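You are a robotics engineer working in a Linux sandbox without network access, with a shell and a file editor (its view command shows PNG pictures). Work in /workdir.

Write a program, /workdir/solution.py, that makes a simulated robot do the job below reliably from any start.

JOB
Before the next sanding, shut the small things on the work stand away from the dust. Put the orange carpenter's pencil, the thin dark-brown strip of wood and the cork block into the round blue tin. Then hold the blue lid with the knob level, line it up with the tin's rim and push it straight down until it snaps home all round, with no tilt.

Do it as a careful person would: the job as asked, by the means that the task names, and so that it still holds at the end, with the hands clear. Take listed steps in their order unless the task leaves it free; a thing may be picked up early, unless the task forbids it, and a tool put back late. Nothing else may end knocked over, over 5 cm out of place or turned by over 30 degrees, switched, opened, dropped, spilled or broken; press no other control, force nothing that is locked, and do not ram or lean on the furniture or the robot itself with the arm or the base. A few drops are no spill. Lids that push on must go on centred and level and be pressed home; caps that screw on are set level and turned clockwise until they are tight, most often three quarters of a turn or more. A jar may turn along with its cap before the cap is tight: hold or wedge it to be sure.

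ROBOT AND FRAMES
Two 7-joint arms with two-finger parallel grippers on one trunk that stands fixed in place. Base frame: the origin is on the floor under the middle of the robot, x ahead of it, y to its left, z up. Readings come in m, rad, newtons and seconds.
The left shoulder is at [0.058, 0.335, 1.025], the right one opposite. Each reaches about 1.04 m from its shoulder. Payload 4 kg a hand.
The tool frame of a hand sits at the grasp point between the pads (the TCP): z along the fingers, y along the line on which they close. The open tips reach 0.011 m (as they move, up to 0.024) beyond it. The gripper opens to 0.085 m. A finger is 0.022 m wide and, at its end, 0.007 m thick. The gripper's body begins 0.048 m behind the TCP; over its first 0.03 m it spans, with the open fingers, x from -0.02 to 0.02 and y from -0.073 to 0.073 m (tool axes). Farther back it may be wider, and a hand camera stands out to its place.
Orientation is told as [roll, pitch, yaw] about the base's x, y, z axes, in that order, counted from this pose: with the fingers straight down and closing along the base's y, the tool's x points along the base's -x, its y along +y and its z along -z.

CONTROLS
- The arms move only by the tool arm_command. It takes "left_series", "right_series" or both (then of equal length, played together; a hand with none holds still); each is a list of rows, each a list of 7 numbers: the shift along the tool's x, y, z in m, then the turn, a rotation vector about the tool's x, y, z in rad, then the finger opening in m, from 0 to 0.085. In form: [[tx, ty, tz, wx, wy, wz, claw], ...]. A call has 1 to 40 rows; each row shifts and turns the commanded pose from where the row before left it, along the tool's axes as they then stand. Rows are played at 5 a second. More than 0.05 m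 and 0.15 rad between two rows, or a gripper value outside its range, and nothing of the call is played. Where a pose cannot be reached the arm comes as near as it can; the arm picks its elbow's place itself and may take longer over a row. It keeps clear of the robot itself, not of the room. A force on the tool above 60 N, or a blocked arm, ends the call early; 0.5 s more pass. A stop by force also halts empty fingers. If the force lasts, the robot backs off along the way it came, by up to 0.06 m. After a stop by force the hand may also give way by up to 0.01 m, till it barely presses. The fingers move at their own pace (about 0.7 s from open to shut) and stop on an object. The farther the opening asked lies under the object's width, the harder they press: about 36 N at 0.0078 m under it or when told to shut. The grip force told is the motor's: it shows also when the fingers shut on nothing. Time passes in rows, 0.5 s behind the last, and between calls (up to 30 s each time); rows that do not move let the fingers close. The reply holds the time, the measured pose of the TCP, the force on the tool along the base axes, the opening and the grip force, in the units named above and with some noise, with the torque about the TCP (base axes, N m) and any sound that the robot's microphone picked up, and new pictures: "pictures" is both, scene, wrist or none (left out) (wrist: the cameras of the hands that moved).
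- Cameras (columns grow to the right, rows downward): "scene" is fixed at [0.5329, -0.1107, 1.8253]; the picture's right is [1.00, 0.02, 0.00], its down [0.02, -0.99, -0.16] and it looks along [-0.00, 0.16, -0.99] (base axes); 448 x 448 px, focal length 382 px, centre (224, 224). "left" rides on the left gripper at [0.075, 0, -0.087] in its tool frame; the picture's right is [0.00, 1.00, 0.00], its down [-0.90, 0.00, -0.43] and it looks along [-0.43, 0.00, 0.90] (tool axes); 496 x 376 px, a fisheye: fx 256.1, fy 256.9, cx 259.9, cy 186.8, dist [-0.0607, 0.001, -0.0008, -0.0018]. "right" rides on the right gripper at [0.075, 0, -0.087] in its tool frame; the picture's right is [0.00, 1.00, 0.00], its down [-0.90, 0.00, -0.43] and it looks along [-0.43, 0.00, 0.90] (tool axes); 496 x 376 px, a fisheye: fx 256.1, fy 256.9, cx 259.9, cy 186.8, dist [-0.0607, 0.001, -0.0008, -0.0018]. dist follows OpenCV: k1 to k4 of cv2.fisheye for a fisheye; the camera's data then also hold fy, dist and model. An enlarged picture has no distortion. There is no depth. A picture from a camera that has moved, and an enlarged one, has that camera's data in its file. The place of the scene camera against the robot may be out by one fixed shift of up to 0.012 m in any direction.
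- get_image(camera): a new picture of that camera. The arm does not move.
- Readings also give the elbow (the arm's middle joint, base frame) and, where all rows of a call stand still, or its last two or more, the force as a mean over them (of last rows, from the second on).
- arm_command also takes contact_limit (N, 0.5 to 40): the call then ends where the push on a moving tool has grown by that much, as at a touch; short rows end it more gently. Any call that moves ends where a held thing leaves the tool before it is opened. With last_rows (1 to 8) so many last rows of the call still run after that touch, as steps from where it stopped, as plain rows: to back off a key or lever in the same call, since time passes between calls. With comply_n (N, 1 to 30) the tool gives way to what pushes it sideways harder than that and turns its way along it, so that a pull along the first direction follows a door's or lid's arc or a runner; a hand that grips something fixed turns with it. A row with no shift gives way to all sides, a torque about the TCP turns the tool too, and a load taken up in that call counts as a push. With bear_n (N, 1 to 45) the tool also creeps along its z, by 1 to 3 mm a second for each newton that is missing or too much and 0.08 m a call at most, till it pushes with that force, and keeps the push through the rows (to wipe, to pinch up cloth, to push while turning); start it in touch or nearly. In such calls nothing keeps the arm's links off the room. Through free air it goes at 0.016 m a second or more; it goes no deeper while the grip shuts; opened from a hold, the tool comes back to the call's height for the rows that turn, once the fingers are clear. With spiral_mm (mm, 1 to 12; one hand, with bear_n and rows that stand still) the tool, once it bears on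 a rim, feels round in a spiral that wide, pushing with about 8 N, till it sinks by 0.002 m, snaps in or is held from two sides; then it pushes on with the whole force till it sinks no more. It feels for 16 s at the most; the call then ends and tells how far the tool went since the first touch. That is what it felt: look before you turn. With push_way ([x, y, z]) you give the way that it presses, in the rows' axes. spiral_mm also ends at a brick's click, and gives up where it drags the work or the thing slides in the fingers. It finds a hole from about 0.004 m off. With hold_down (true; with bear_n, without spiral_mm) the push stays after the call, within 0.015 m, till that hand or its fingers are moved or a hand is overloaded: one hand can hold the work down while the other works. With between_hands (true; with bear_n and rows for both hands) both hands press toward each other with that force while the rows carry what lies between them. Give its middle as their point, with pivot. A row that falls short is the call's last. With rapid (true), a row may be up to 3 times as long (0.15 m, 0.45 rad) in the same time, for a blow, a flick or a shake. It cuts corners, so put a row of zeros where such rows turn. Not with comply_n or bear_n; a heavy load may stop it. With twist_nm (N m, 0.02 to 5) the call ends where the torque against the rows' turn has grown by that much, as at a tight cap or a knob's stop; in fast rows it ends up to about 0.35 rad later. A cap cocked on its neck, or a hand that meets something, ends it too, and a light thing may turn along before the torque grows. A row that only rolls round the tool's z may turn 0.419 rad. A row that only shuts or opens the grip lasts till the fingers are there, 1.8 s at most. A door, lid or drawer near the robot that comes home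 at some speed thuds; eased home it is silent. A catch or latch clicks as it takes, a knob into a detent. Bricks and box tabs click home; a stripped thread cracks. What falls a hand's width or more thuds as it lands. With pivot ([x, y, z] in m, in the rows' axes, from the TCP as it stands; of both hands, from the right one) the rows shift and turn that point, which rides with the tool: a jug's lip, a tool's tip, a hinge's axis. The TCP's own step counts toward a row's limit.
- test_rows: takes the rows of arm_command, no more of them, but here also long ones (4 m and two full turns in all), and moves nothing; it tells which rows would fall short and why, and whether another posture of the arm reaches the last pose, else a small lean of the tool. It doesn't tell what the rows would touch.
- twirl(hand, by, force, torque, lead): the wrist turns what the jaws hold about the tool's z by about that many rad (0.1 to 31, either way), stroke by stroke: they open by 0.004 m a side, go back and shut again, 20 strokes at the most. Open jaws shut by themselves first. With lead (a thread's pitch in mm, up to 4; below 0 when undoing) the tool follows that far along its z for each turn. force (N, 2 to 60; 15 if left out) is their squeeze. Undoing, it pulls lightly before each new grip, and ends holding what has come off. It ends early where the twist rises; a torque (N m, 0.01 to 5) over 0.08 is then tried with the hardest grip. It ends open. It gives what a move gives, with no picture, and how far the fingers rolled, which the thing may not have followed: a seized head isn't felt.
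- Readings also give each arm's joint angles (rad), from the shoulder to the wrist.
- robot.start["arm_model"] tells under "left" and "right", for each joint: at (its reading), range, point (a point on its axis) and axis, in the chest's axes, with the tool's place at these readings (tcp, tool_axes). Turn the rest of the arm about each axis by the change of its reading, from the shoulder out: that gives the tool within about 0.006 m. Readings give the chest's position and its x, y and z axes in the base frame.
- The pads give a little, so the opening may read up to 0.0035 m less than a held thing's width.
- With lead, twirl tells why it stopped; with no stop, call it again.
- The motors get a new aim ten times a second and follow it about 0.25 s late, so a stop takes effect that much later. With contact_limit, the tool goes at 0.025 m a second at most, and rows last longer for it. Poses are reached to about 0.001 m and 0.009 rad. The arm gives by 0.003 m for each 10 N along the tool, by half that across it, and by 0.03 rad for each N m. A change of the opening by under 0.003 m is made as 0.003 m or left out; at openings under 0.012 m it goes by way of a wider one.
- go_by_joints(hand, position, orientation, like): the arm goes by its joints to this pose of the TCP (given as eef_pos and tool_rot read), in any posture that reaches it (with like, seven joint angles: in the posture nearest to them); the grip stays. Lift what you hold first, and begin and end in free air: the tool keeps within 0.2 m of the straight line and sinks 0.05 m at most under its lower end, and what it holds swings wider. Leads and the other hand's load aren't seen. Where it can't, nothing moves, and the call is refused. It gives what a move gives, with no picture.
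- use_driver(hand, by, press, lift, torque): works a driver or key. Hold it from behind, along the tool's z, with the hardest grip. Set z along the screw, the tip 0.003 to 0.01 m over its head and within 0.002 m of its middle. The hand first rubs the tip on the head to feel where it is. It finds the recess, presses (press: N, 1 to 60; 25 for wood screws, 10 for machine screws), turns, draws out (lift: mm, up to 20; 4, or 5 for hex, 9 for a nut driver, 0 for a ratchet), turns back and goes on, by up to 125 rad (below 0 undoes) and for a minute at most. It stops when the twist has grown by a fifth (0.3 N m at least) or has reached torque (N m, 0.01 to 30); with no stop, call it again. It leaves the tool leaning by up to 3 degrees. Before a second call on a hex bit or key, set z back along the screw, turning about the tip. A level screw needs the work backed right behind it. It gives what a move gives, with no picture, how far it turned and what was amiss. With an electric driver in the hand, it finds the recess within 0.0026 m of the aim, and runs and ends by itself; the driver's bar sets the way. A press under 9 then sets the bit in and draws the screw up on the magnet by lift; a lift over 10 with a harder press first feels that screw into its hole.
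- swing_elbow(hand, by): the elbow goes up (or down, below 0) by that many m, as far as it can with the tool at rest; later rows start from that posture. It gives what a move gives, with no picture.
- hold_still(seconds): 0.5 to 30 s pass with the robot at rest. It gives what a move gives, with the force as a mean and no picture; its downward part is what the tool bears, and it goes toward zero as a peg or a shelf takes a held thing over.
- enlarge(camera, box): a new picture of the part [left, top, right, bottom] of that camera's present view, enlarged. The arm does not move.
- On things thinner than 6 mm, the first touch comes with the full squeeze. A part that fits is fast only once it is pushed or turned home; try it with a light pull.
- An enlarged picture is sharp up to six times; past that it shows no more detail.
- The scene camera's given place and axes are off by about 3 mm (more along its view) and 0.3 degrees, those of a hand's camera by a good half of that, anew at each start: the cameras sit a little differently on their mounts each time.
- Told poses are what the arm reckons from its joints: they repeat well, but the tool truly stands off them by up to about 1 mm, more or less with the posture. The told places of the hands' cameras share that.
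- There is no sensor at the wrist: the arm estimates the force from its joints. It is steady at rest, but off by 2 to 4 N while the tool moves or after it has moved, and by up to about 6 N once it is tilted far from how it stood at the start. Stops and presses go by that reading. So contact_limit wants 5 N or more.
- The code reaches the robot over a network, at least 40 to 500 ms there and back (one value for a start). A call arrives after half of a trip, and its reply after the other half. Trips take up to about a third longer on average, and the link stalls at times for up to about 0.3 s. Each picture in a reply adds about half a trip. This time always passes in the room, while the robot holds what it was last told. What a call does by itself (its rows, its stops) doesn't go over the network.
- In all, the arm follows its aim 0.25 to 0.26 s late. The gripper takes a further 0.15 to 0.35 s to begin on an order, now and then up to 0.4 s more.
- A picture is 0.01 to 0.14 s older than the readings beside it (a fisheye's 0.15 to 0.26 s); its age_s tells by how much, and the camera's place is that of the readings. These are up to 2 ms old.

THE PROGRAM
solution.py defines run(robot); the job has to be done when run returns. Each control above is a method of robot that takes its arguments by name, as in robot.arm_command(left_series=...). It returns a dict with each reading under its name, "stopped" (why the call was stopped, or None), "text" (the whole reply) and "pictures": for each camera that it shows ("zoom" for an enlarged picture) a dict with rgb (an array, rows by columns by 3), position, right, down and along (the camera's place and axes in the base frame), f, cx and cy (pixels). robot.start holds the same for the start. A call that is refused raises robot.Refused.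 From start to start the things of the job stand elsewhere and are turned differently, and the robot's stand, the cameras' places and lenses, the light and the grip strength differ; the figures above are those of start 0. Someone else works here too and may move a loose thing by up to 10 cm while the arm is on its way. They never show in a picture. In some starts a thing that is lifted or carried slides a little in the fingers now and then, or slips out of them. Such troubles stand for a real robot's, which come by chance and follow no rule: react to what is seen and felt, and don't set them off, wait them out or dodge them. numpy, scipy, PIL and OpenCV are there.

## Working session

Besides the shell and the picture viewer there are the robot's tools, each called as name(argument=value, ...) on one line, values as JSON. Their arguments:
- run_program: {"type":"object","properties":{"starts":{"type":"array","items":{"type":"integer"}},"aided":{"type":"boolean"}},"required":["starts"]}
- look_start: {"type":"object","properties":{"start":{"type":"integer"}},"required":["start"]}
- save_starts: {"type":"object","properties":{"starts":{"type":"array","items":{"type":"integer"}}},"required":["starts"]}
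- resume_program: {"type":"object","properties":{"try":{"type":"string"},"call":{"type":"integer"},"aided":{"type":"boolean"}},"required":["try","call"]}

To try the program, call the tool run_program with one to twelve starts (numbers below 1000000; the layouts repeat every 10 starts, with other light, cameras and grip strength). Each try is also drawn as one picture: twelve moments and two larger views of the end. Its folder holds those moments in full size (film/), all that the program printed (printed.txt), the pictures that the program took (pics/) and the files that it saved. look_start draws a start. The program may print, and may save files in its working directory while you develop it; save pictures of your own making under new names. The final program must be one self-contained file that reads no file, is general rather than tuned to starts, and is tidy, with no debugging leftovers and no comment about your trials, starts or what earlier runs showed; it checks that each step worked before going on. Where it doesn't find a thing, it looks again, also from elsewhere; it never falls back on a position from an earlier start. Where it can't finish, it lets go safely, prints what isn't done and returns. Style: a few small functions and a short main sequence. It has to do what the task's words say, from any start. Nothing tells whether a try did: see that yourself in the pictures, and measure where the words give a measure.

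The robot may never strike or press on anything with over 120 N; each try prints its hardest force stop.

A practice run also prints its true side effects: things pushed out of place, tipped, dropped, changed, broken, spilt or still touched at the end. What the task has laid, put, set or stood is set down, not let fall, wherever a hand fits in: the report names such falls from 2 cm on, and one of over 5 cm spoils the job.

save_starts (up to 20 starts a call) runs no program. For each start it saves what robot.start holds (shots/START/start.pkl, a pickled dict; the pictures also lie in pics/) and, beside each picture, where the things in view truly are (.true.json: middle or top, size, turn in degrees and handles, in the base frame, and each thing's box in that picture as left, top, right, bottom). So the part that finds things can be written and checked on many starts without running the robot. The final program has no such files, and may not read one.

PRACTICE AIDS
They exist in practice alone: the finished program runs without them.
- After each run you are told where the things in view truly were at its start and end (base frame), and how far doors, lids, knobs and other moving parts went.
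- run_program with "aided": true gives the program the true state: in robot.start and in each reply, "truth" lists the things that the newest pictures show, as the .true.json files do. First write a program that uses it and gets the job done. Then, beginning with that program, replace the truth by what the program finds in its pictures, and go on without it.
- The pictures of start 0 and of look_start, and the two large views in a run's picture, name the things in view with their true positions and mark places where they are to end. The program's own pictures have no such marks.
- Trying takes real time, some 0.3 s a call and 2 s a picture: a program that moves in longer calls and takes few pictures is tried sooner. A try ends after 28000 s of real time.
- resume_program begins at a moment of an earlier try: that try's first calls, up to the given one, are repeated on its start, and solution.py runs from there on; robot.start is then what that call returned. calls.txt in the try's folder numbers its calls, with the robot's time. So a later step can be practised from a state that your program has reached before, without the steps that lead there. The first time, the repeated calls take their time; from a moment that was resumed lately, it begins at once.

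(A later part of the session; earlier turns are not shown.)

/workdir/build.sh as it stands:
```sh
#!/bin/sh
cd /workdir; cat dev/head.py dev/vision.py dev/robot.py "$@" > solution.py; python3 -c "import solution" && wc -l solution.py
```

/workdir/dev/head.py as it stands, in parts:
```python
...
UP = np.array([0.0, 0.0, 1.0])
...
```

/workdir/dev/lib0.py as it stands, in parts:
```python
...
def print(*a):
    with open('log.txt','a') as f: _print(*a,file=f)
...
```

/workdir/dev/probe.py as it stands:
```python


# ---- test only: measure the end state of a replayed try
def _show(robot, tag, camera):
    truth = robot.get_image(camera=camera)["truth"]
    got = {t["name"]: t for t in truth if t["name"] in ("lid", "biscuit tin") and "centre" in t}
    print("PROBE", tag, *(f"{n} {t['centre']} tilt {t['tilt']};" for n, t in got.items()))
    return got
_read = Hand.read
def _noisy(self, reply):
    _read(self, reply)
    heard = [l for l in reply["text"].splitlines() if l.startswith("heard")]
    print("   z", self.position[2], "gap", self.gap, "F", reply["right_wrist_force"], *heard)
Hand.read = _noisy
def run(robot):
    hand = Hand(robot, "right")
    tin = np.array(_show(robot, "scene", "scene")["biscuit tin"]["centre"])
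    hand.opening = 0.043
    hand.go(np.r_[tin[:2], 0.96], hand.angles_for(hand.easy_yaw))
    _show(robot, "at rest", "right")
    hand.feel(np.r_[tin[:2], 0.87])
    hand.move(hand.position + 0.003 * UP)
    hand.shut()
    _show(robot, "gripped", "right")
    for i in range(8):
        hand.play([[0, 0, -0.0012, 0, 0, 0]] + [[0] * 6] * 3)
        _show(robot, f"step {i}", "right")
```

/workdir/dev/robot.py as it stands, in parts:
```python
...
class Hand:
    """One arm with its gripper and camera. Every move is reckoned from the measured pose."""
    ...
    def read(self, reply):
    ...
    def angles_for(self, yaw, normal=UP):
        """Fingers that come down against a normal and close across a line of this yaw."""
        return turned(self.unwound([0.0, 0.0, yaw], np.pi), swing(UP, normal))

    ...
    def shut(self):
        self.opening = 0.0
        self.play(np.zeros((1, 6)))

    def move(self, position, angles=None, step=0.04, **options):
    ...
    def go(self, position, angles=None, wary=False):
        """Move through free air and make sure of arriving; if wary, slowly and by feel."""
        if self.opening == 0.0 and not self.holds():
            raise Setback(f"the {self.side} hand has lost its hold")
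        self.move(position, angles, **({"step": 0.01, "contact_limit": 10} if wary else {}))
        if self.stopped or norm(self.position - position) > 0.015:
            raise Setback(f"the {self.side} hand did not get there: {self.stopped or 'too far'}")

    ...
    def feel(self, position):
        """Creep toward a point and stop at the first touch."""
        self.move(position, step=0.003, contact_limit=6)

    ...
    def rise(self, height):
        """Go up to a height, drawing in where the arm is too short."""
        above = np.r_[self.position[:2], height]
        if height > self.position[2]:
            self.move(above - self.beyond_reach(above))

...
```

resume_program(try="020_start105", call=113, aided=true)

```text
start 105: the program ran to its end; ended at 244 s after 23 calls; force stops 0; side effects: biscuit tin/cap is still touched; picture: runs/023_start105/film.png
truly, at the start (base frame, m): carpenter's pencil middle [0.612, -0.12, 0.759], turned -172.0 degrees; biscuit tin top [0.39, 0.1, 0.778], turned 180.0 degrees; sapele offcut middle [0.641, -0.215, 0.759], turned 114.0 degrees; cork block middle [0.65, 0.3, 0.771], turned 180.0 degrees; biscuit tin middle [0.39, 0.1, 0.816], turned 180.0 degrees; orbital sander switch middle [0.43, -0.37, 0.92], turned to 0.1 degrees (shut 0.0, open 50.0); orbital sander middle [0.414, -0.367, 0.841], turned -100.0 degrees; lid middle [0.4, -0.15, 0.791], turned 180.0 degrees; 120 grit sanding disc middle [0.495, 0.325, 0.757], turned -160.0 degrees; long MDF board middle [0.4, -0.14, 0.765], turned -79.0 degrees; worn sanding disc middle [0.63, 0.065, 0.757], turned -130.0 degrees
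truly, at the end (base frame, m): biscuit tin top [0.393, 0.099, 0.778], turned 180.0 degrees; biscuit tin middle [0.393, 0.099, 0.816], turned 180.0 degrees; lid middle [0.393, 0.098, 0.871], turned -179.0 degrees; long MDF board middle [0.4, -0.14, 0.765], turned -79.0 degrees; worn sanding disc middle [0.63, 0.065, 0.757], turned -130.0 degrees; 120 grit sanding disc middle [0.495, 0.325, 0.757], turned -160.0 degrees
truly, parts that move: orbital sander switch turns from 0 (shut) to 50 (open) degrees: 0.1 at the start, -0 to 0.1 on the way, -0 at the end; cordless work light switch turns from 0 (shut) to 50 (open) degrees: -0 at the start, -0 to -0 on the way, -0 at the end
   z 1.0502 gap 0.0328 F [-0.2, 0.2, -0.2]
PROBE scene biscuit tin [0.392, 0.1, 0.816] tilt 0;
   z 0.9597 gap 0.0429 F [-0.8, -1.3, 0.0]
PROBE at rest biscuit tin [0.392, 0.1, 0.816] tilt 0; lid [0.392, 0.1, 0.862] tilt 0;
   z 0.8855 gap 0.0429 F [-1.6, -0.5, 1.8]
   z 0.8888 gap 0.0429 F [-2.1, 0.5, 0.1]
   z 0.8889 gap 0.0211 F [-1.8, 1.8, -0.3]
PROBE gripped biscuit tin [0.393, 0.099, 0.816] tilt 0; lid [0.393, 0.099, 0.862] tilt 0;
   z 0.8901 gap 0.0211 F [-2.3, -2.1, 1.3] heard: pop
PROBE step 0 biscuit tin [0.393, 0.099, 0.816] tilt 0; lid [0.394, 0.099, 0.863] tilt 0;
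   z 0.8907 gap 0.0211 F [-1.9, -1.3, -2.5]
PROBE step 1 biscuit tin [0.393, 0.099, 0.816] tilt 0; lid [0.394, 0.099, 0.864] tilt 0;
   z 0.8918 gap 0.0211 F [-1.8, -1.7, -2.5]
PROBE step 2 biscuit tin [0.393, 0.099, 0.816] tilt 0; lid [0.394, 0.099, 0.865] tilt 0;
   z 0.893 gap 0.0211 F [-1.9, -2.1, -2.1]
PROBE step 3 biscuit tin [0.393, 0.099, 0.816] tilt 0; lid [0.394, 0.099, 0.866] tilt 0;
   z 0.8941 gap 0.0211 F [-1.4, -1.8, -1.6]
PROBE step 4 biscuit tin [0.393, 0.099, 0.816] tilt 0; lid [0.394, 0.099, 0.867] tilt 0;
   z 0.8955 gap 0.0211 F [-2.1, -2.0, -1.6]
PROBE step 5 biscuit tin [0.393, 0.099, 0.816] tilt 0; lid [0.394, 0.098, 0.868] tilt 0;
   z 0.8961 gap 0.0211 F [-1.8, -3.0, -2.1]
PROBE step 6 biscuit tin [0.393, 0.099, 0.816] tilt 0; lid [0.394, 0.098, 0.869] tilt 0;
   z 0.898 gap 0.0211 F [-1.6, -2.3, -1.2]
PROBE step 7 biscuit tin [0.393, 0.099, 0.816] tilt 0; lid [0.393, 0.098, 0.871] tilt 0;
```

```bash
cd /workdir && cp dev/probe.py dev/probe_pull.py && python3 - <<'E'
s=open('dev/probe.py').read()
i=s.index("    hand.move(hand.position + 0.003 * UP)")
s=s[:i]+'''    for i in range(12):
        if hand.push > 42: break
        hand.move(hand.position - 0.002 * UP)
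    _show(robot, "pressed hard", "right")
    hand.rise(0.96)
    _show(robot, "released", "right")
'''
open('dev/probe.py','w').write(s)
E
./build.sh dev/probe.py
```

```text
814 solution.py
```

resume_program(try="020_start105", call=113, aided=true)

```text
start 105: the program ran to its end; ended at 243 s after 19 calls; force stops 0; side effects: none; picture: runs/024_start105/film.png
truly, at the start (base frame, m): carpenter's pencil middle [0.612, -0.12, 0.759], turned -172.0 degrees; biscuit tin top [0.39, 0.1, 0.778], turned 180.0 degrees; sapele offcut middle [0.641, -0.215, 0.759], turned 114.0 degrees; cork block middle [0.65, 0.3, 0.771], turned 180.0 degrees; biscuit tin middle [0.39, 0.1, 0.816], turned 180.0 degrees; orbital sander switch middle [0.43, -0.37, 0.92], turned to 0.1 degrees (shut 0.0, open 50.0); orbital sander middle [0.414, -0.367, 0.841], turned -100.0 degrees; lid middle [0.4, -0.15, 0.791], turned 180.0 degrees; 120 grit sanding disc middle [0.495, 0.325, 0.757], turned -160.0 degrees; long MDF board middle [0.4, -0.14, 0.765], turned -79.0 degrees; worn sanding disc middle [0.63, 0.065, 0.757], turned -130.0 degrees
truly, at the end (base frame, m): biscuit tin top [0.392, 0.101, 0.778], turned 180.0 degrees; biscuit tin middle [0.392, 0.101, 0.816], turned 180.0 degrees; lid middle [0.392, 0.101, 0.862], turned -179.0 degrees; long MDF board middle [0.4, -0.14, 0.765], turned -79.0 degrees; worn sanding disc middle [0.63, 0.065, 0.757], turned -130.0 degrees; 120 grit sanding disc middle [0.495, 0.325, 0.757], turned -160.0 degrees
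truly, parts that move: orbital sander switch turns from 0 (shut) to 50 (open) degrees: 0.1 at the start, -0 to 0.1 on the way, -0 at the end; cordless work light switch turns from 0 (shut) to 50 (open) degrees: -0 at the start, -0 to -0 on the way, -0 at the end
   z 1.0502 gap 0.0328 F [-0.2, 0.2, -0.2]
PROBE scene biscuit tin [0.392, 0.1, 0.816] tilt 0;
   z 0.9597 gap 0.0429 F [-0.8, -1.3, 0.0]
PROBE at rest biscuit tin [0.392, 0.1, 0.816] tilt 0; lid [0.392, 0.1, 0.862] tilt 0;
   z 0.8855 gap 0.0429 F [-1.6, -0.5, 1.8]
   z 0.8854 gap 0.0433 F [-2.1, -0.8, 4.4]
   z 0.8854 gap 0.0433 F [-2.6, -1.8, 7.7]
   z 0.8853 gap 0.0433 F [-3.1, -2.8, 10.9]
   z 0.8851 gap 0.0437 F [-3.7, -3.6, 14.1]
   z 0.885 gap 0.0445 F [-4.1, -5.3, 17.7]
   z 0.8856 gap 0.0402 F [-3.6, -5.6, 20.3]
   z 0.8855 gap 0.0406 F [-4.1, -6.5, 23.2]
   z 0.8853 gap 0.041 F [-5.1, -7.4, 26.5]
   z 0.8852 gap 0.0413 F [-5.5, -8.2, 29.6]
   z 0.8827 gap 0.0511 F [-6.0, -9.4, 30.0]
   z 0.8798 gap 0.0593 F [-5.1, -5.7, 27.2]
   z 0.8837 gap 0.046 F [-6.7, -8.7, 35.8]
PROBE pressed hard biscuit tin [0.392, 0.101, 0.816] tilt 0; lid [0.392, 0.101, 0.862] tilt 0;
   z 0.9363 gap 0.0433 F [-3.3, 0.5, -1.1]
PROBE released biscuit tin [0.392, 0.101, 0.816] tilt 0; lid [0.392, 0.101, 0.862] tilt 0;
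```

```bash
cd /workdir && cat > dev/probe.py <<'E'


# ---- test only: measure the end state of a replayed try
def _show(robot, camera):
    truth = robot.get_image(camera=camera)["truth"]
    return {t["name"]: t for t in truth if t["name"] in ("lid", "biscuit tin") and "centre" in t}
def run(robot):
    hand = Hand(robot, "right")
    tin = np.array(_show(robot, "scene")["biscuit tin"]["centre"])
    hand.opening = 0.043
    hand.go(np.r_[tin[:2], 0.96], hand.angles_for(hand.easy_yaw))
    print("PROBE at rest", *(f"{n} {t['centre']} tilt {t['tilt']};" for n, t in _show(robot, "right").items()))
    hand.feel(np.r_[tin[:2], 0.87])
    hand.move(hand.position + 0.003 * UP)
    before = hand.snapped
    hand.shut()
    hand.move(hand.position + 0.008 * UP, step=0.002)
    print("PROBE sound on touching:", before, "| popped on pulling:", hand.snapped is False, "| tin", _show(robot, "right")["biscuit tin"]["centre"])
E
./build.sh dev/probe.py
```

```text
805 solution.py
```

resume_program(try="020_start100", call=97, aided=true)

```text
start 100: the program ran to its end; ended at 244 s after 8 calls; force stops 0; side effects: biscuit tin/cap is still touched; picture: runs/025_start100/film.png
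truly, at the start (base frame, m): carpenter's pencil middle [0.662, -0.12, 0.759], turned -172.0 degrees; biscuit tin top [0.44, 0.1, 0.778], turned 180.0 degrees; sapele offcut middle [0.675, -0.22, 0.759], turned -176.0 degrees; cork block middle [0.699, 0.272, 0.771], turned -85.0 degrees; biscuit tin middle [0.44, 0.1, 0.816], turned 180.0 degrees; orbital sander switch middle [0.481, -0.369, 0.92], turned to 0.1 degrees (shut 0.0, open 50.0); lid middle [0.45, -0.15, 0.791], turned 180.0 degrees; orbital sander middle [0.464, -0.367, 0.841], turned -100.0 degrees; long MDF board middle [0.45, -0.14, 0.765], turned -79.0 degrees; 120 grit sanding disc middle [0.545, 0.325, 0.757], turned -160.0 degrees; worn sanding disc middle [0.68, 0.065, 0.757], turned -130.0 degrees
truly, at the end (base frame, m): carpenter's pencil middle [0.431, 0.112, 0.781], turned -138.0 degrees; biscuit tin top [0.441, 0.1, 0.778], turned -180.0 degrees; sapele offcut middle [0.452, 0.088, 0.781], turned -138.0 degrees; cork block middle [0.438, 0.104, 0.8], turned -48.0 degrees; biscuit tin middle [0.441, 0.1, 0.816], turned -180.0 degrees; lid middle [0.442, 0.1, 0.87], turned 180.0 degrees; long MDF board middle [0.45, -0.14, 0.765], turned -79.0 degrees; worn sanding disc middle [0.68, 0.065, 0.757], turned -130.0 degrees; 120 grit sanding disc middle [0.545, 0.325, 0.757], turned -160.0 degrees
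truly, parts that move: orbital sander switch turns from 0 (shut) to 50 (open) degrees: 0.1 at the start, 0 to 0.1 on the way, -0 at the end; cordless work light switch turns from 0 (shut) to 50 (open) degrees: -0 at the start, -0 to -0 on the way, -0 at the end
PROBE at rest biscuit tin [0.44, 0.1, 0.816] tilt 0; lid [0.44, 0.1, 0.862] tilt 0;
PROBE sound on touching: None | popped on pulling: True | tin [0.441, 0.1, 0.816]
```

resume_program(try="020_start101", call=98, aided=true)

```text
start 101: the program ran to its end; ended at 201 s after 8 calls; force stops 0; side effects: biscuit tin/cap is still touched; picture: runs/026_start101/film.png
truly, at the start (base frame, m): carpenter's pencil middle [0.662, -0.22, 0.759], turned -172.0 degrees; biscuit tin top [0.44, 0.0, 0.778], turned 180.0 degrees; sapele offcut middle [0.687, -0.398, 0.759], turned 95.0 degrees; cork block middle [0.7, 0.2, 0.771], turned 180.0 degrees; biscuit tin middle [0.44, 0.0, 0.816], turned 180.0 degrees; orbital sander switch middle [0.48, -0.47, 0.92], turned to 0.1 degrees (shut 0.0, open 50.0); lid middle [0.45, -0.25, 0.791], turned 180.0 degrees; 120 grit sanding disc middle [0.545, 0.225, 0.757], turned -160.0 degrees; long MDF board middle [0.45, -0.24, 0.765], turned -79.0 degrees; orbital sander middle [0.464, -0.467, 0.841], turned -100.0 degrees; worn sanding disc middle [0.68, -0.035, 0.757], turned -130.0 degrees
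truly, at the end (base frame, m): carpenter's pencil middle [0.43, 0.011, 0.781], turned -138.0 degrees; biscuit tin top [0.439, 0.001, 0.778], turned 180.0 degrees; sapele offcut middle [0.451, -0.012, 0.781], turned 43.0 degrees; cork block middle [0.437, 0.004, 0.8], turned 132.0 degrees; biscuit tin middle [0.439, 0.001, 0.816], turned 180.0 degrees; lid middle [0.439, 0.001, 0.87], turned -180.0 degrees; long MDF board middle [0.45, -0.24, 0.765], turned -79.0 degrees; worn sanding disc middle [0.68, -0.035, 0.757], turned -130.0 degrees; 120 grit sanding disc middle [0.545, 0.225, 0.757], turned -160.0 degrees
truly, parts that move: orbital sander switch turns from 0 (shut) to 50 (open) degrees: 0.1 at the start, 0 to 0.1 on the way, -0 at the end; cordless work light switch turns from 0 (shut) to 50 (open) degrees: -0 at the start, -0 to -0 on the way, -0 at the end
PROBE at rest biscuit tin [0.44, 0.0, 0.816] tilt 0; lid [0.44, 0.0, 0.862] tilt 0;
PROBE sound on touching: None | popped on pulling: True | tin [0.439, 0.001, 0.816]
```

resume_program(try="020_start102", call=97, aided=true)

```text
start 102: the program ran to its end; ended at 222 s after 8 calls; force stops 0; side effects: biscuit tin/cap is still touched; picture: runs/027_start102/film.png
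truly, at the start (base frame, m): carpenter's pencil middle [0.662, -0.17, 0.759], turned -172.0 degrees; biscuit tin top [0.44, 0.05, 0.778], turned 180.0 degrees; sapele offcut middle [0.695, -0.276, 0.759], turned -117.0 degrees; cork block middle [0.7, 0.25, 0.771], turned 180.0 degrees; biscuit tin middle [0.44, 0.05, 0.816], turned 180.0 degrees; orbital sander switch middle [0.48, -0.42, 0.92], turned to 0.1 degrees (shut 0.0, open 50.0); lid middle [0.45, -0.2, 0.791], turned 180.0 degrees; orbital sander middle [0.464, -0.417, 0.841], turned -100.0 degrees; long MDF board middle [0.45, -0.19, 0.765], turned -79.0 degrees
truly, at the end (base frame, m): carpenter's pencil middle [0.429, 0.062, 0.781], turned -137.0 degrees; biscuit tin top [0.439, 0.051, 0.778], turned 180.0 degrees; sapele offcut middle [0.449, 0.039, 0.781], turned -137.0 degrees; cork block middle [0.437, 0.055, 0.8], turned 133.0 degrees; biscuit tin middle [0.439, 0.051, 0.816], turned 180.0 degrees; lid middle [0.439, 0.052, 0.87], turned -180.0 degrees; long MDF board middle [0.45, -0.19, 0.765], turned -79.0 degrees; worn sanding disc middle [0.68, 0.015, 0.757], turned -130.0 degrees; 120 grit sanding disc middle [0.545, 0.275, 0.757], turned -160.0 degrees
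truly, parts that move: orbital sander switch turns from 0 (shut) to 50 (open) degrees: 0.1 at the start, 0 to 0.1 on the way, -0 at the end; cordless work light switch turns from 0 (shut) to 50 (open) degrees: -0 at the start, -0 to -0 on the way, -0 at the end
PROBE at rest biscuit tin [0.44, 0.05, 0.816] tilt 0; lid [0.44, 0.05, 0.862] tilt 0;
PROBE sound on touching: None | popped on pulling: True | tin [0.439, 0.051, 0.816]
```

resume_program(try="020_start103", call=96, aided=true)

```text
start 103: the program ran to its end; ended at 207 s after 8 calls; force stops 0; side effects: biscuit tin/cap is still touched; picture: runs/028_start103/film.png
truly, at the start (base frame, m): carpenter's pencil middle [0.662, -0.17, 0.759], turned -172.0 degrees; biscuit tin top [0.44, 0.05, 0.778], turned 180.0 degrees; sapele offcut middle [0.672, -0.327, 0.759], turned 83.0 degrees; cork block middle [0.7, 0.25, 0.771], turned -180.0 degrees; biscuit tin middle [0.44, 0.05, 0.816], turned 180.0 degrees; orbital sander switch middle [0.481, -0.419, 0.92], turned to 0.1 degrees (shut 0.0, open 50.0); lid middle [0.45, -0.2, 0.791], turned 180.0 degrees; long MDF board middle [0.45, -0.19, 0.765], turned -79.0 degrees; orbital sander middle [0.464, -0.417, 0.841], turned -100.0 degrees; 120 grit sanding disc middle [0.545, 0.275, 0.757], turned -160.0 degrees; worn sanding disc middle [0.68, 0.015, 0.757], turned -130.0 degrees
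truly, at the end (base frame, m): carpenter's pencil middle [0.43, 0.061, 0.781], turned -137.0 degrees; biscuit tin top [0.44, 0.05, 0.778], turned -180.0 degrees; sapele offcut middle [0.45, 0.037, 0.781], turned 43.0 degrees; cork block middle [0.437, 0.053, 0.8], turned 133.0 degrees; biscuit tin middle [0.44, 0.05, 0.816], turned -180.0 degrees; lid middle [0.44, 0.051, 0.87], turned -180.0 degrees; long MDF board middle [0.45, -0.19, 0.765], turned -79.0 degrees; worn sanding disc middle [0.68, 0.015, 0.757], turned -130.0 degrees; 120 grit sanding disc middle [0.545, 0.275, 0.757], turned -160.0 degrees
truly, parts that move: orbital sander switch turns from 0 (shut) to 50 (open) degrees: 0.1 at the start, 0 to 0.1 on the way, -0 at the end; cordless work light switch turns from 0 (shut) to 50 (open) degrees: -0 at the start, -0 to -0 on the way, -0 at the end
PROBE at rest biscuit tin [0.44, 0.05, 0.816] tilt 0; lid [0.44, 0.05, 0.862] tilt 0;
PROBE sound on touching: None | popped on pulling: True | tin [0.44, 0.05, 0.816]
```

resume_program(try="020_start104", call=97, aided=true)

```text
start 104: the program ran to its end; ended at 225 s after 8 calls; force stops 0; side effects: biscuit tin/cap is still touched; picture: runs/029_start104/film.png
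truly, at the start (base frame, m): carpenter's pencil middle [0.662, -0.17, 0.759], turned -172.0 degrees; biscuit tin top [0.44, 0.05, 0.778], turned 180.0 degrees; sapele offcut middle [0.686, -0.278, 0.759], turned 92.0 degrees; cork block middle [0.701, 0.215, 0.771], turned 91.0 degrees; biscuit tin middle [0.44, 0.05, 0.816], turned 180.0 degrees; orbital sander switch middle [0.481, -0.419, 0.92], turned to 0.1 degrees (shut 0.0, open 50.0); lid middle [0.45, -0.2, 0.791], turned 180.0 degrees; orbital sander middle [0.464, -0.417, 0.841], turned -100.0 degrees; long MDF board middle [0.45, -0.19, 0.765], turned -79.0 degrees; 120 grit sanding disc middle [0.545, 0.275, 0.757], turned -160.0 degrees
truly, at the end (base frame, m): carpenter's pencil middle [0.429, 0.063, 0.781], turned -138.0 degrees; biscuit tin top [0.439, 0.052, 0.778], turned -180.0 degrees; sapele offcut middle [0.449, 0.039, 0.781], turned 43.0 degrees; cork block middle [0.435, 0.052, 0.8], turned 132.0 degrees; biscuit tin middle [0.439, 0.052, 0.816], turned -180.0 degrees; lid middle [0.439, 0.052, 0.869], turned 180.0 degrees; long MDF board middle [0.45, -0.19, 0.765], turned -79.0 degrees; worn sanding disc middle [0.68, 0.015, 0.757], turned -130.0 degrees; 120 grit sanding disc middle [0.545, 0.275, 0.757], turned -160.0 degrees
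truly, parts that move: orbital sander switch turns from 0 (shut) to 50 (open) degrees: 0.1 at the start, 0 to 0.1 on the way, -0 at the end; cordless work light switch turns from 0 (shut) to 50 (open) degrees: -0 at the start, -0 to -0 on the way, -0 at the end
PROBE at rest biscuit tin [0.44, 0.051, 0.816] tilt 0; lid [0.44, 0.051, 0.862] tilt 0;
PROBE sound on touching: None | popped on pulling: True | tin [0.439, 0.052, 0.816]
```

resume_program(try="020_start106", call=99, aided=true)

```text
start 106: the program ran to its end; ended at 246 s after 8 calls; force stops 0; side effects: biscuit tin/cap is still touched; picture: runs/030_start106/film.png
truly, at the start (base frame, m): carpenter's pencil middle [0.662, -0.12, 0.759], turned -172.0 degrees; biscuit tin top [0.44, 0.1, 0.778], turned 180.0 degrees; sapele offcut middle [0.675, -0.22, 0.759], turned -176.0 degrees; cork block middle [0.706, 0.263, 0.771], turned -89.0 degrees; biscuit tin middle [0.44, 0.1, 0.816], turned 180.0 degrees; orbital sander switch middle [0.48, -0.37, 0.92], turned to 0.1 degrees (shut 0.0, open 50.0); lid middle [0.45, -0.15, 0.791], turned 180.0 degrees; long MDF board middle [0.45, -0.14, 0.765], turned -79.0 degrees
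truly, at the end (base frame, m): carpenter's pencil middle [0.43, 0.111, 0.781], turned -137.0 degrees; biscuit tin top [0.439, 0.101, 0.778], turned -180.0 degrees; sapele offcut middle [0.45, 0.087, 0.781], turned -137.0 degrees; cork block middle [0.436, 0.103, 0.8], turned -47.0 degrees; biscuit tin middle [0.439, 0.101, 0.816], turned -180.0 degrees; lid middle [0.439, 0.101, 0.869], turned -178.0 degrees; long MDF board middle [0.45, -0.14, 0.765], turned -79.0 degrees; worn sanding disc middle [0.68, 0.065, 0.757], turned -130.0 degrees; 120 grit sanding disc middle [0.545, 0.325, 0.757], turned -160.0 degrees
truly, parts that move: orbital sander switch turns from 0 (shut) to 50 (open) degrees: 0.1 at the start, 0 to 0.1 on the way, -0 at the end; cordless work light switch turns from 0 (shut) to 50 (open) degrees: -0 at the start, -0 to -0 on the way, -0 at the end
PROBE at rest biscuit tin [0.44, 0.1, 0.816] tilt 0; lid [0.44, 0.1, 0.862] tilt 0;
PROBE sound on touching: None | popped on pulling: True | tin [0.439, 0.101, 0.816]
```

resume_program(try="020_start107", call=114, aided=true)

```text
start 107: the program ran to its end; ended at 238 s after 8 calls; force stops 0; side effects: biscuit tin/cap is still touched; picture: runs/031_start107/film.png
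truly, at the start (base frame, m): carpenter's pencil middle [0.712, -0.12, 0.759], turned -172.0 degrees; biscuit tin top [0.49, 0.1, 0.778], turned 180.0 degrees; sapele offcut middle [0.736, -0.256, 0.759], turned -99.0 degrees; cork block middle [0.75, 0.3, 0.771], turned 180.0 degrees; biscuit tin middle [0.49, 0.1, 0.816], turned 180.0 degrees; orbital sander switch middle [0.53, -0.37, 0.92], turned to 0.1 degrees (shut 0.0, open 50.0); lid middle [0.5, -0.15, 0.791], turned 180.0 degrees; orbital sander middle [0.514, -0.367, 0.841], turned -100.0 degrees; long MDF board middle [0.5, -0.14, 0.765], turned -79.0 degrees; 120 grit sanding disc middle [0.595, 0.325, 0.757], turned -160.0 degrees; worn sanding disc middle [0.73, 0.065, 0.757], turned -130.0 degrees
truly, at the end (base frame, m): carpenter's pencil middle [0.482, 0.114, 0.781], turned -137.0 degrees; biscuit tin top [0.489, 0.103, 0.778], turned -180.0 degrees; sapele offcut middle [0.501, 0.09, 0.781], turned -137.0 degrees; cork block middle [0.485, 0.106, 0.8], turned 132.0 degrees; biscuit tin middle [0.489, 0.103, 0.816], turned -180.0 degrees; lid middle [0.489, 0.104, 0.87], turned -178.0 degrees; long MDF board middle [0.5, -0.14, 0.765], turned -79.0 degrees; worn sanding disc middle [0.73, 0.065, 0.757], turned -130.0 degrees; 120 grit sanding disc middle [0.595, 0.325, 0.757], turned -160.0 degrees
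truly, parts that move: orbital sander switch turns from 0 (shut) to 50 (open) degrees: 0.1 at the start, 0 to 0.1 on the way, -0 at the end; cordless work light switch turns from 0 (shut) to 50 (open) degrees: -0 at the start, -0 to -0 on the way, -0 at the end
PROBE at rest biscuit tin [0.49, 0.102, 0.816] tilt 0; lid [0.49, 0.102, 0.862] tilt 0;
PROBE sound on touching: None | popped on pulling: True | tin [0.489, 0.103, 0.816]
```

resume_program(try="020_start108", call=98, aided=true)

```text
start 108: the program ran to its end; ended at 206 s after 8 calls; force stops 0; side effects: biscuit tin/cap is still touched; picture: runs/032_start108/film.png
truly, at the start (base frame, m): carpenter's pencil middle [0.662, -0.17, 0.759], turned -172.0 degrees; biscuit tin top [0.44, 0.05, 0.778], turned 180.0 degrees; sapele offcut middle [0.684, -0.279, 0.759], turned 101.0 degrees; cork block middle [0.7, 0.25, 0.771], turned -180.0 degrees; biscuit tin middle [0.44, 0.05, 0.816], turned 180.0 degrees; orbital sander switch middle [0.481, -0.419, 0.92], turned to 0.1 degrees (shut 0.0, open 50.0); lid middle [0.45, -0.2, 0.791], turned 180.0 degrees; long MDF board middle [0.45, -0.19, 0.765], turned -79.0 degrees; 120 grit sanding disc middle [0.545, 0.275, 0.757], turned -160.0 degrees; orbital sander middle [0.464, -0.417, 0.841], turned -100.0 degrees
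truly, at the end (base frame, m): carpenter's pencil middle [0.428, 0.066, 0.781], turned -137.0 degrees; biscuit tin top [0.44, 0.052, 0.778], turned -180.0 degrees; sapele offcut middle [0.451, 0.039, 0.781], turned 43.0 degrees; cork block middle [0.438, 0.055, 0.8], turned 132.0 degrees; biscuit tin middle [0.44, 0.052, 0.816], turned -180.0 degrees; lid middle [0.439, 0.052, 0.87], turned 179.0 degrees; long MDF board middle [0.45, -0.19, 0.765], turned -79.0 degrees; worn sanding disc middle [0.68, 0.015, 0.757], turned -130.0 degrees; 120 grit sanding disc middle [0.545, 0.275, 0.757], turned -160.0 degrees
truly, parts that move: orbital sander switch turns from 0 (shut) to 50 (open) degrees: 0.1 at the start, 0 to 0.1 on the way, -0 at the end; cordless work light switch turns from 0 (shut) to 50 (open) degrees: -0 at the start, -0 to -0 on the way, -0 at the end
PROBE at rest biscuit tin [0.44, 0.052, 0.816] tilt 0; lid [0.44, 0.052, 0.862] tilt 0;
PROBE sound on touching: None | popped on pulling: True | tin [0.44, 0.052, 0.816]
```

resume_program(try="020_start109", call=98, aided=true)

```text
start 109: the program ran to its end; ended at 217 s after 8 calls; force stops 0; side effects: biscuit tin/cap is still touched; picture: runs/033_start109/film.png
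truly, at the start (base frame, m): carpenter's pencil middle [0.612, -0.12, 0.759], turned -172.0 degrees; biscuit tin top [0.39, 0.1, 0.778], turned 180.0 degrees; sapele offcut middle [0.627, -0.252, 0.759], turned 95.0 degrees; cork block middle [0.65, 0.3, 0.771], turned 180.0 degrees; biscuit tin middle [0.39, 0.1, 0.816], turned 180.0 degrees; orbital sander switch middle [0.43, -0.37, 0.92], turned to 0.1 degrees (shut 0.0, open 50.0); lid middle [0.4, -0.15, 0.791], turned 180.0 degrees; orbital sander middle [0.414, -0.367, 0.841], turned -100.0 degrees; long MDF board middle [0.4, -0.14, 0.765], turned -79.0 degrees; 120 grit sanding disc middle [0.495, 0.325, 0.757], turned -160.0 degrees; worn sanding disc middle [0.63, 0.065, 0.757], turned -130.0 degrees
truly, at the end (base frame, m): carpenter's pencil middle [0.379, 0.112, 0.781], turned -138.0 degrees; biscuit tin top [0.39, 0.101, 0.778], turned 180.0 degrees; sapele offcut middle [0.402, 0.086, 0.781], turned 43.0 degrees; cork block middle [0.385, 0.103, 0.8], turned 133.0 degrees; biscuit tin middle [0.39, 0.101, 0.816], turned 180.0 degrees; lid middle [0.389, 0.101, 0.869], turned -180.0 degrees; long MDF board middle [0.4, -0.14, 0.765], turned -79.0 degrees; worn sanding disc middle [0.63, 0.065, 0.757], turned -130.0 degrees; 120 grit sanding disc middle [0.495, 0.325, 0.757], turned -160.0 degrees
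truly, parts that move: orbital sander switch turns from 0 (shut) to 50 (open) degrees: 0.1 at the start, 0 to 0.1 on the way, -0 at the end; cordless work light switch turns from 0 (shut) to 50 (open) degrees: -0 at the start, -0 to -0 on the way, -0 at the end
PROBE at rest biscuit tin [0.39, 0.1, 0.816] tilt 0; lid [0.39, 0.1, 0.862] tilt 0;
PROBE sound on touching: None | popped on pulling: True | tin [0.39, 0.101, 0.816]
```

```bash
cd /workdir && ./build.sh && cmp solution.py final_candidate.py && echo restored
```

```text
787 solution.py
restored
```

```bash
cd /workdir && cmp solution.py runs/020_start100/solution.py && echo "solution.py is the program of the ten tries"; grep -n -i "open(\|pickle\|truth\|probe\|spy\|import os" solution.py; grep -n "^import\|^from\|^def run" solution.py
```

```text
solution.py is the program of the ten tries
2:from collections import namedtuple
3:from functools import partial
4:from itertools import chain, product
6:import cv2
7:import numpy as np
8:from numpy.linalg import norm
9:from scipy.optimize import least_squares
10:from scipy.spatial.transform import Rotation
778:def run(robot):
```

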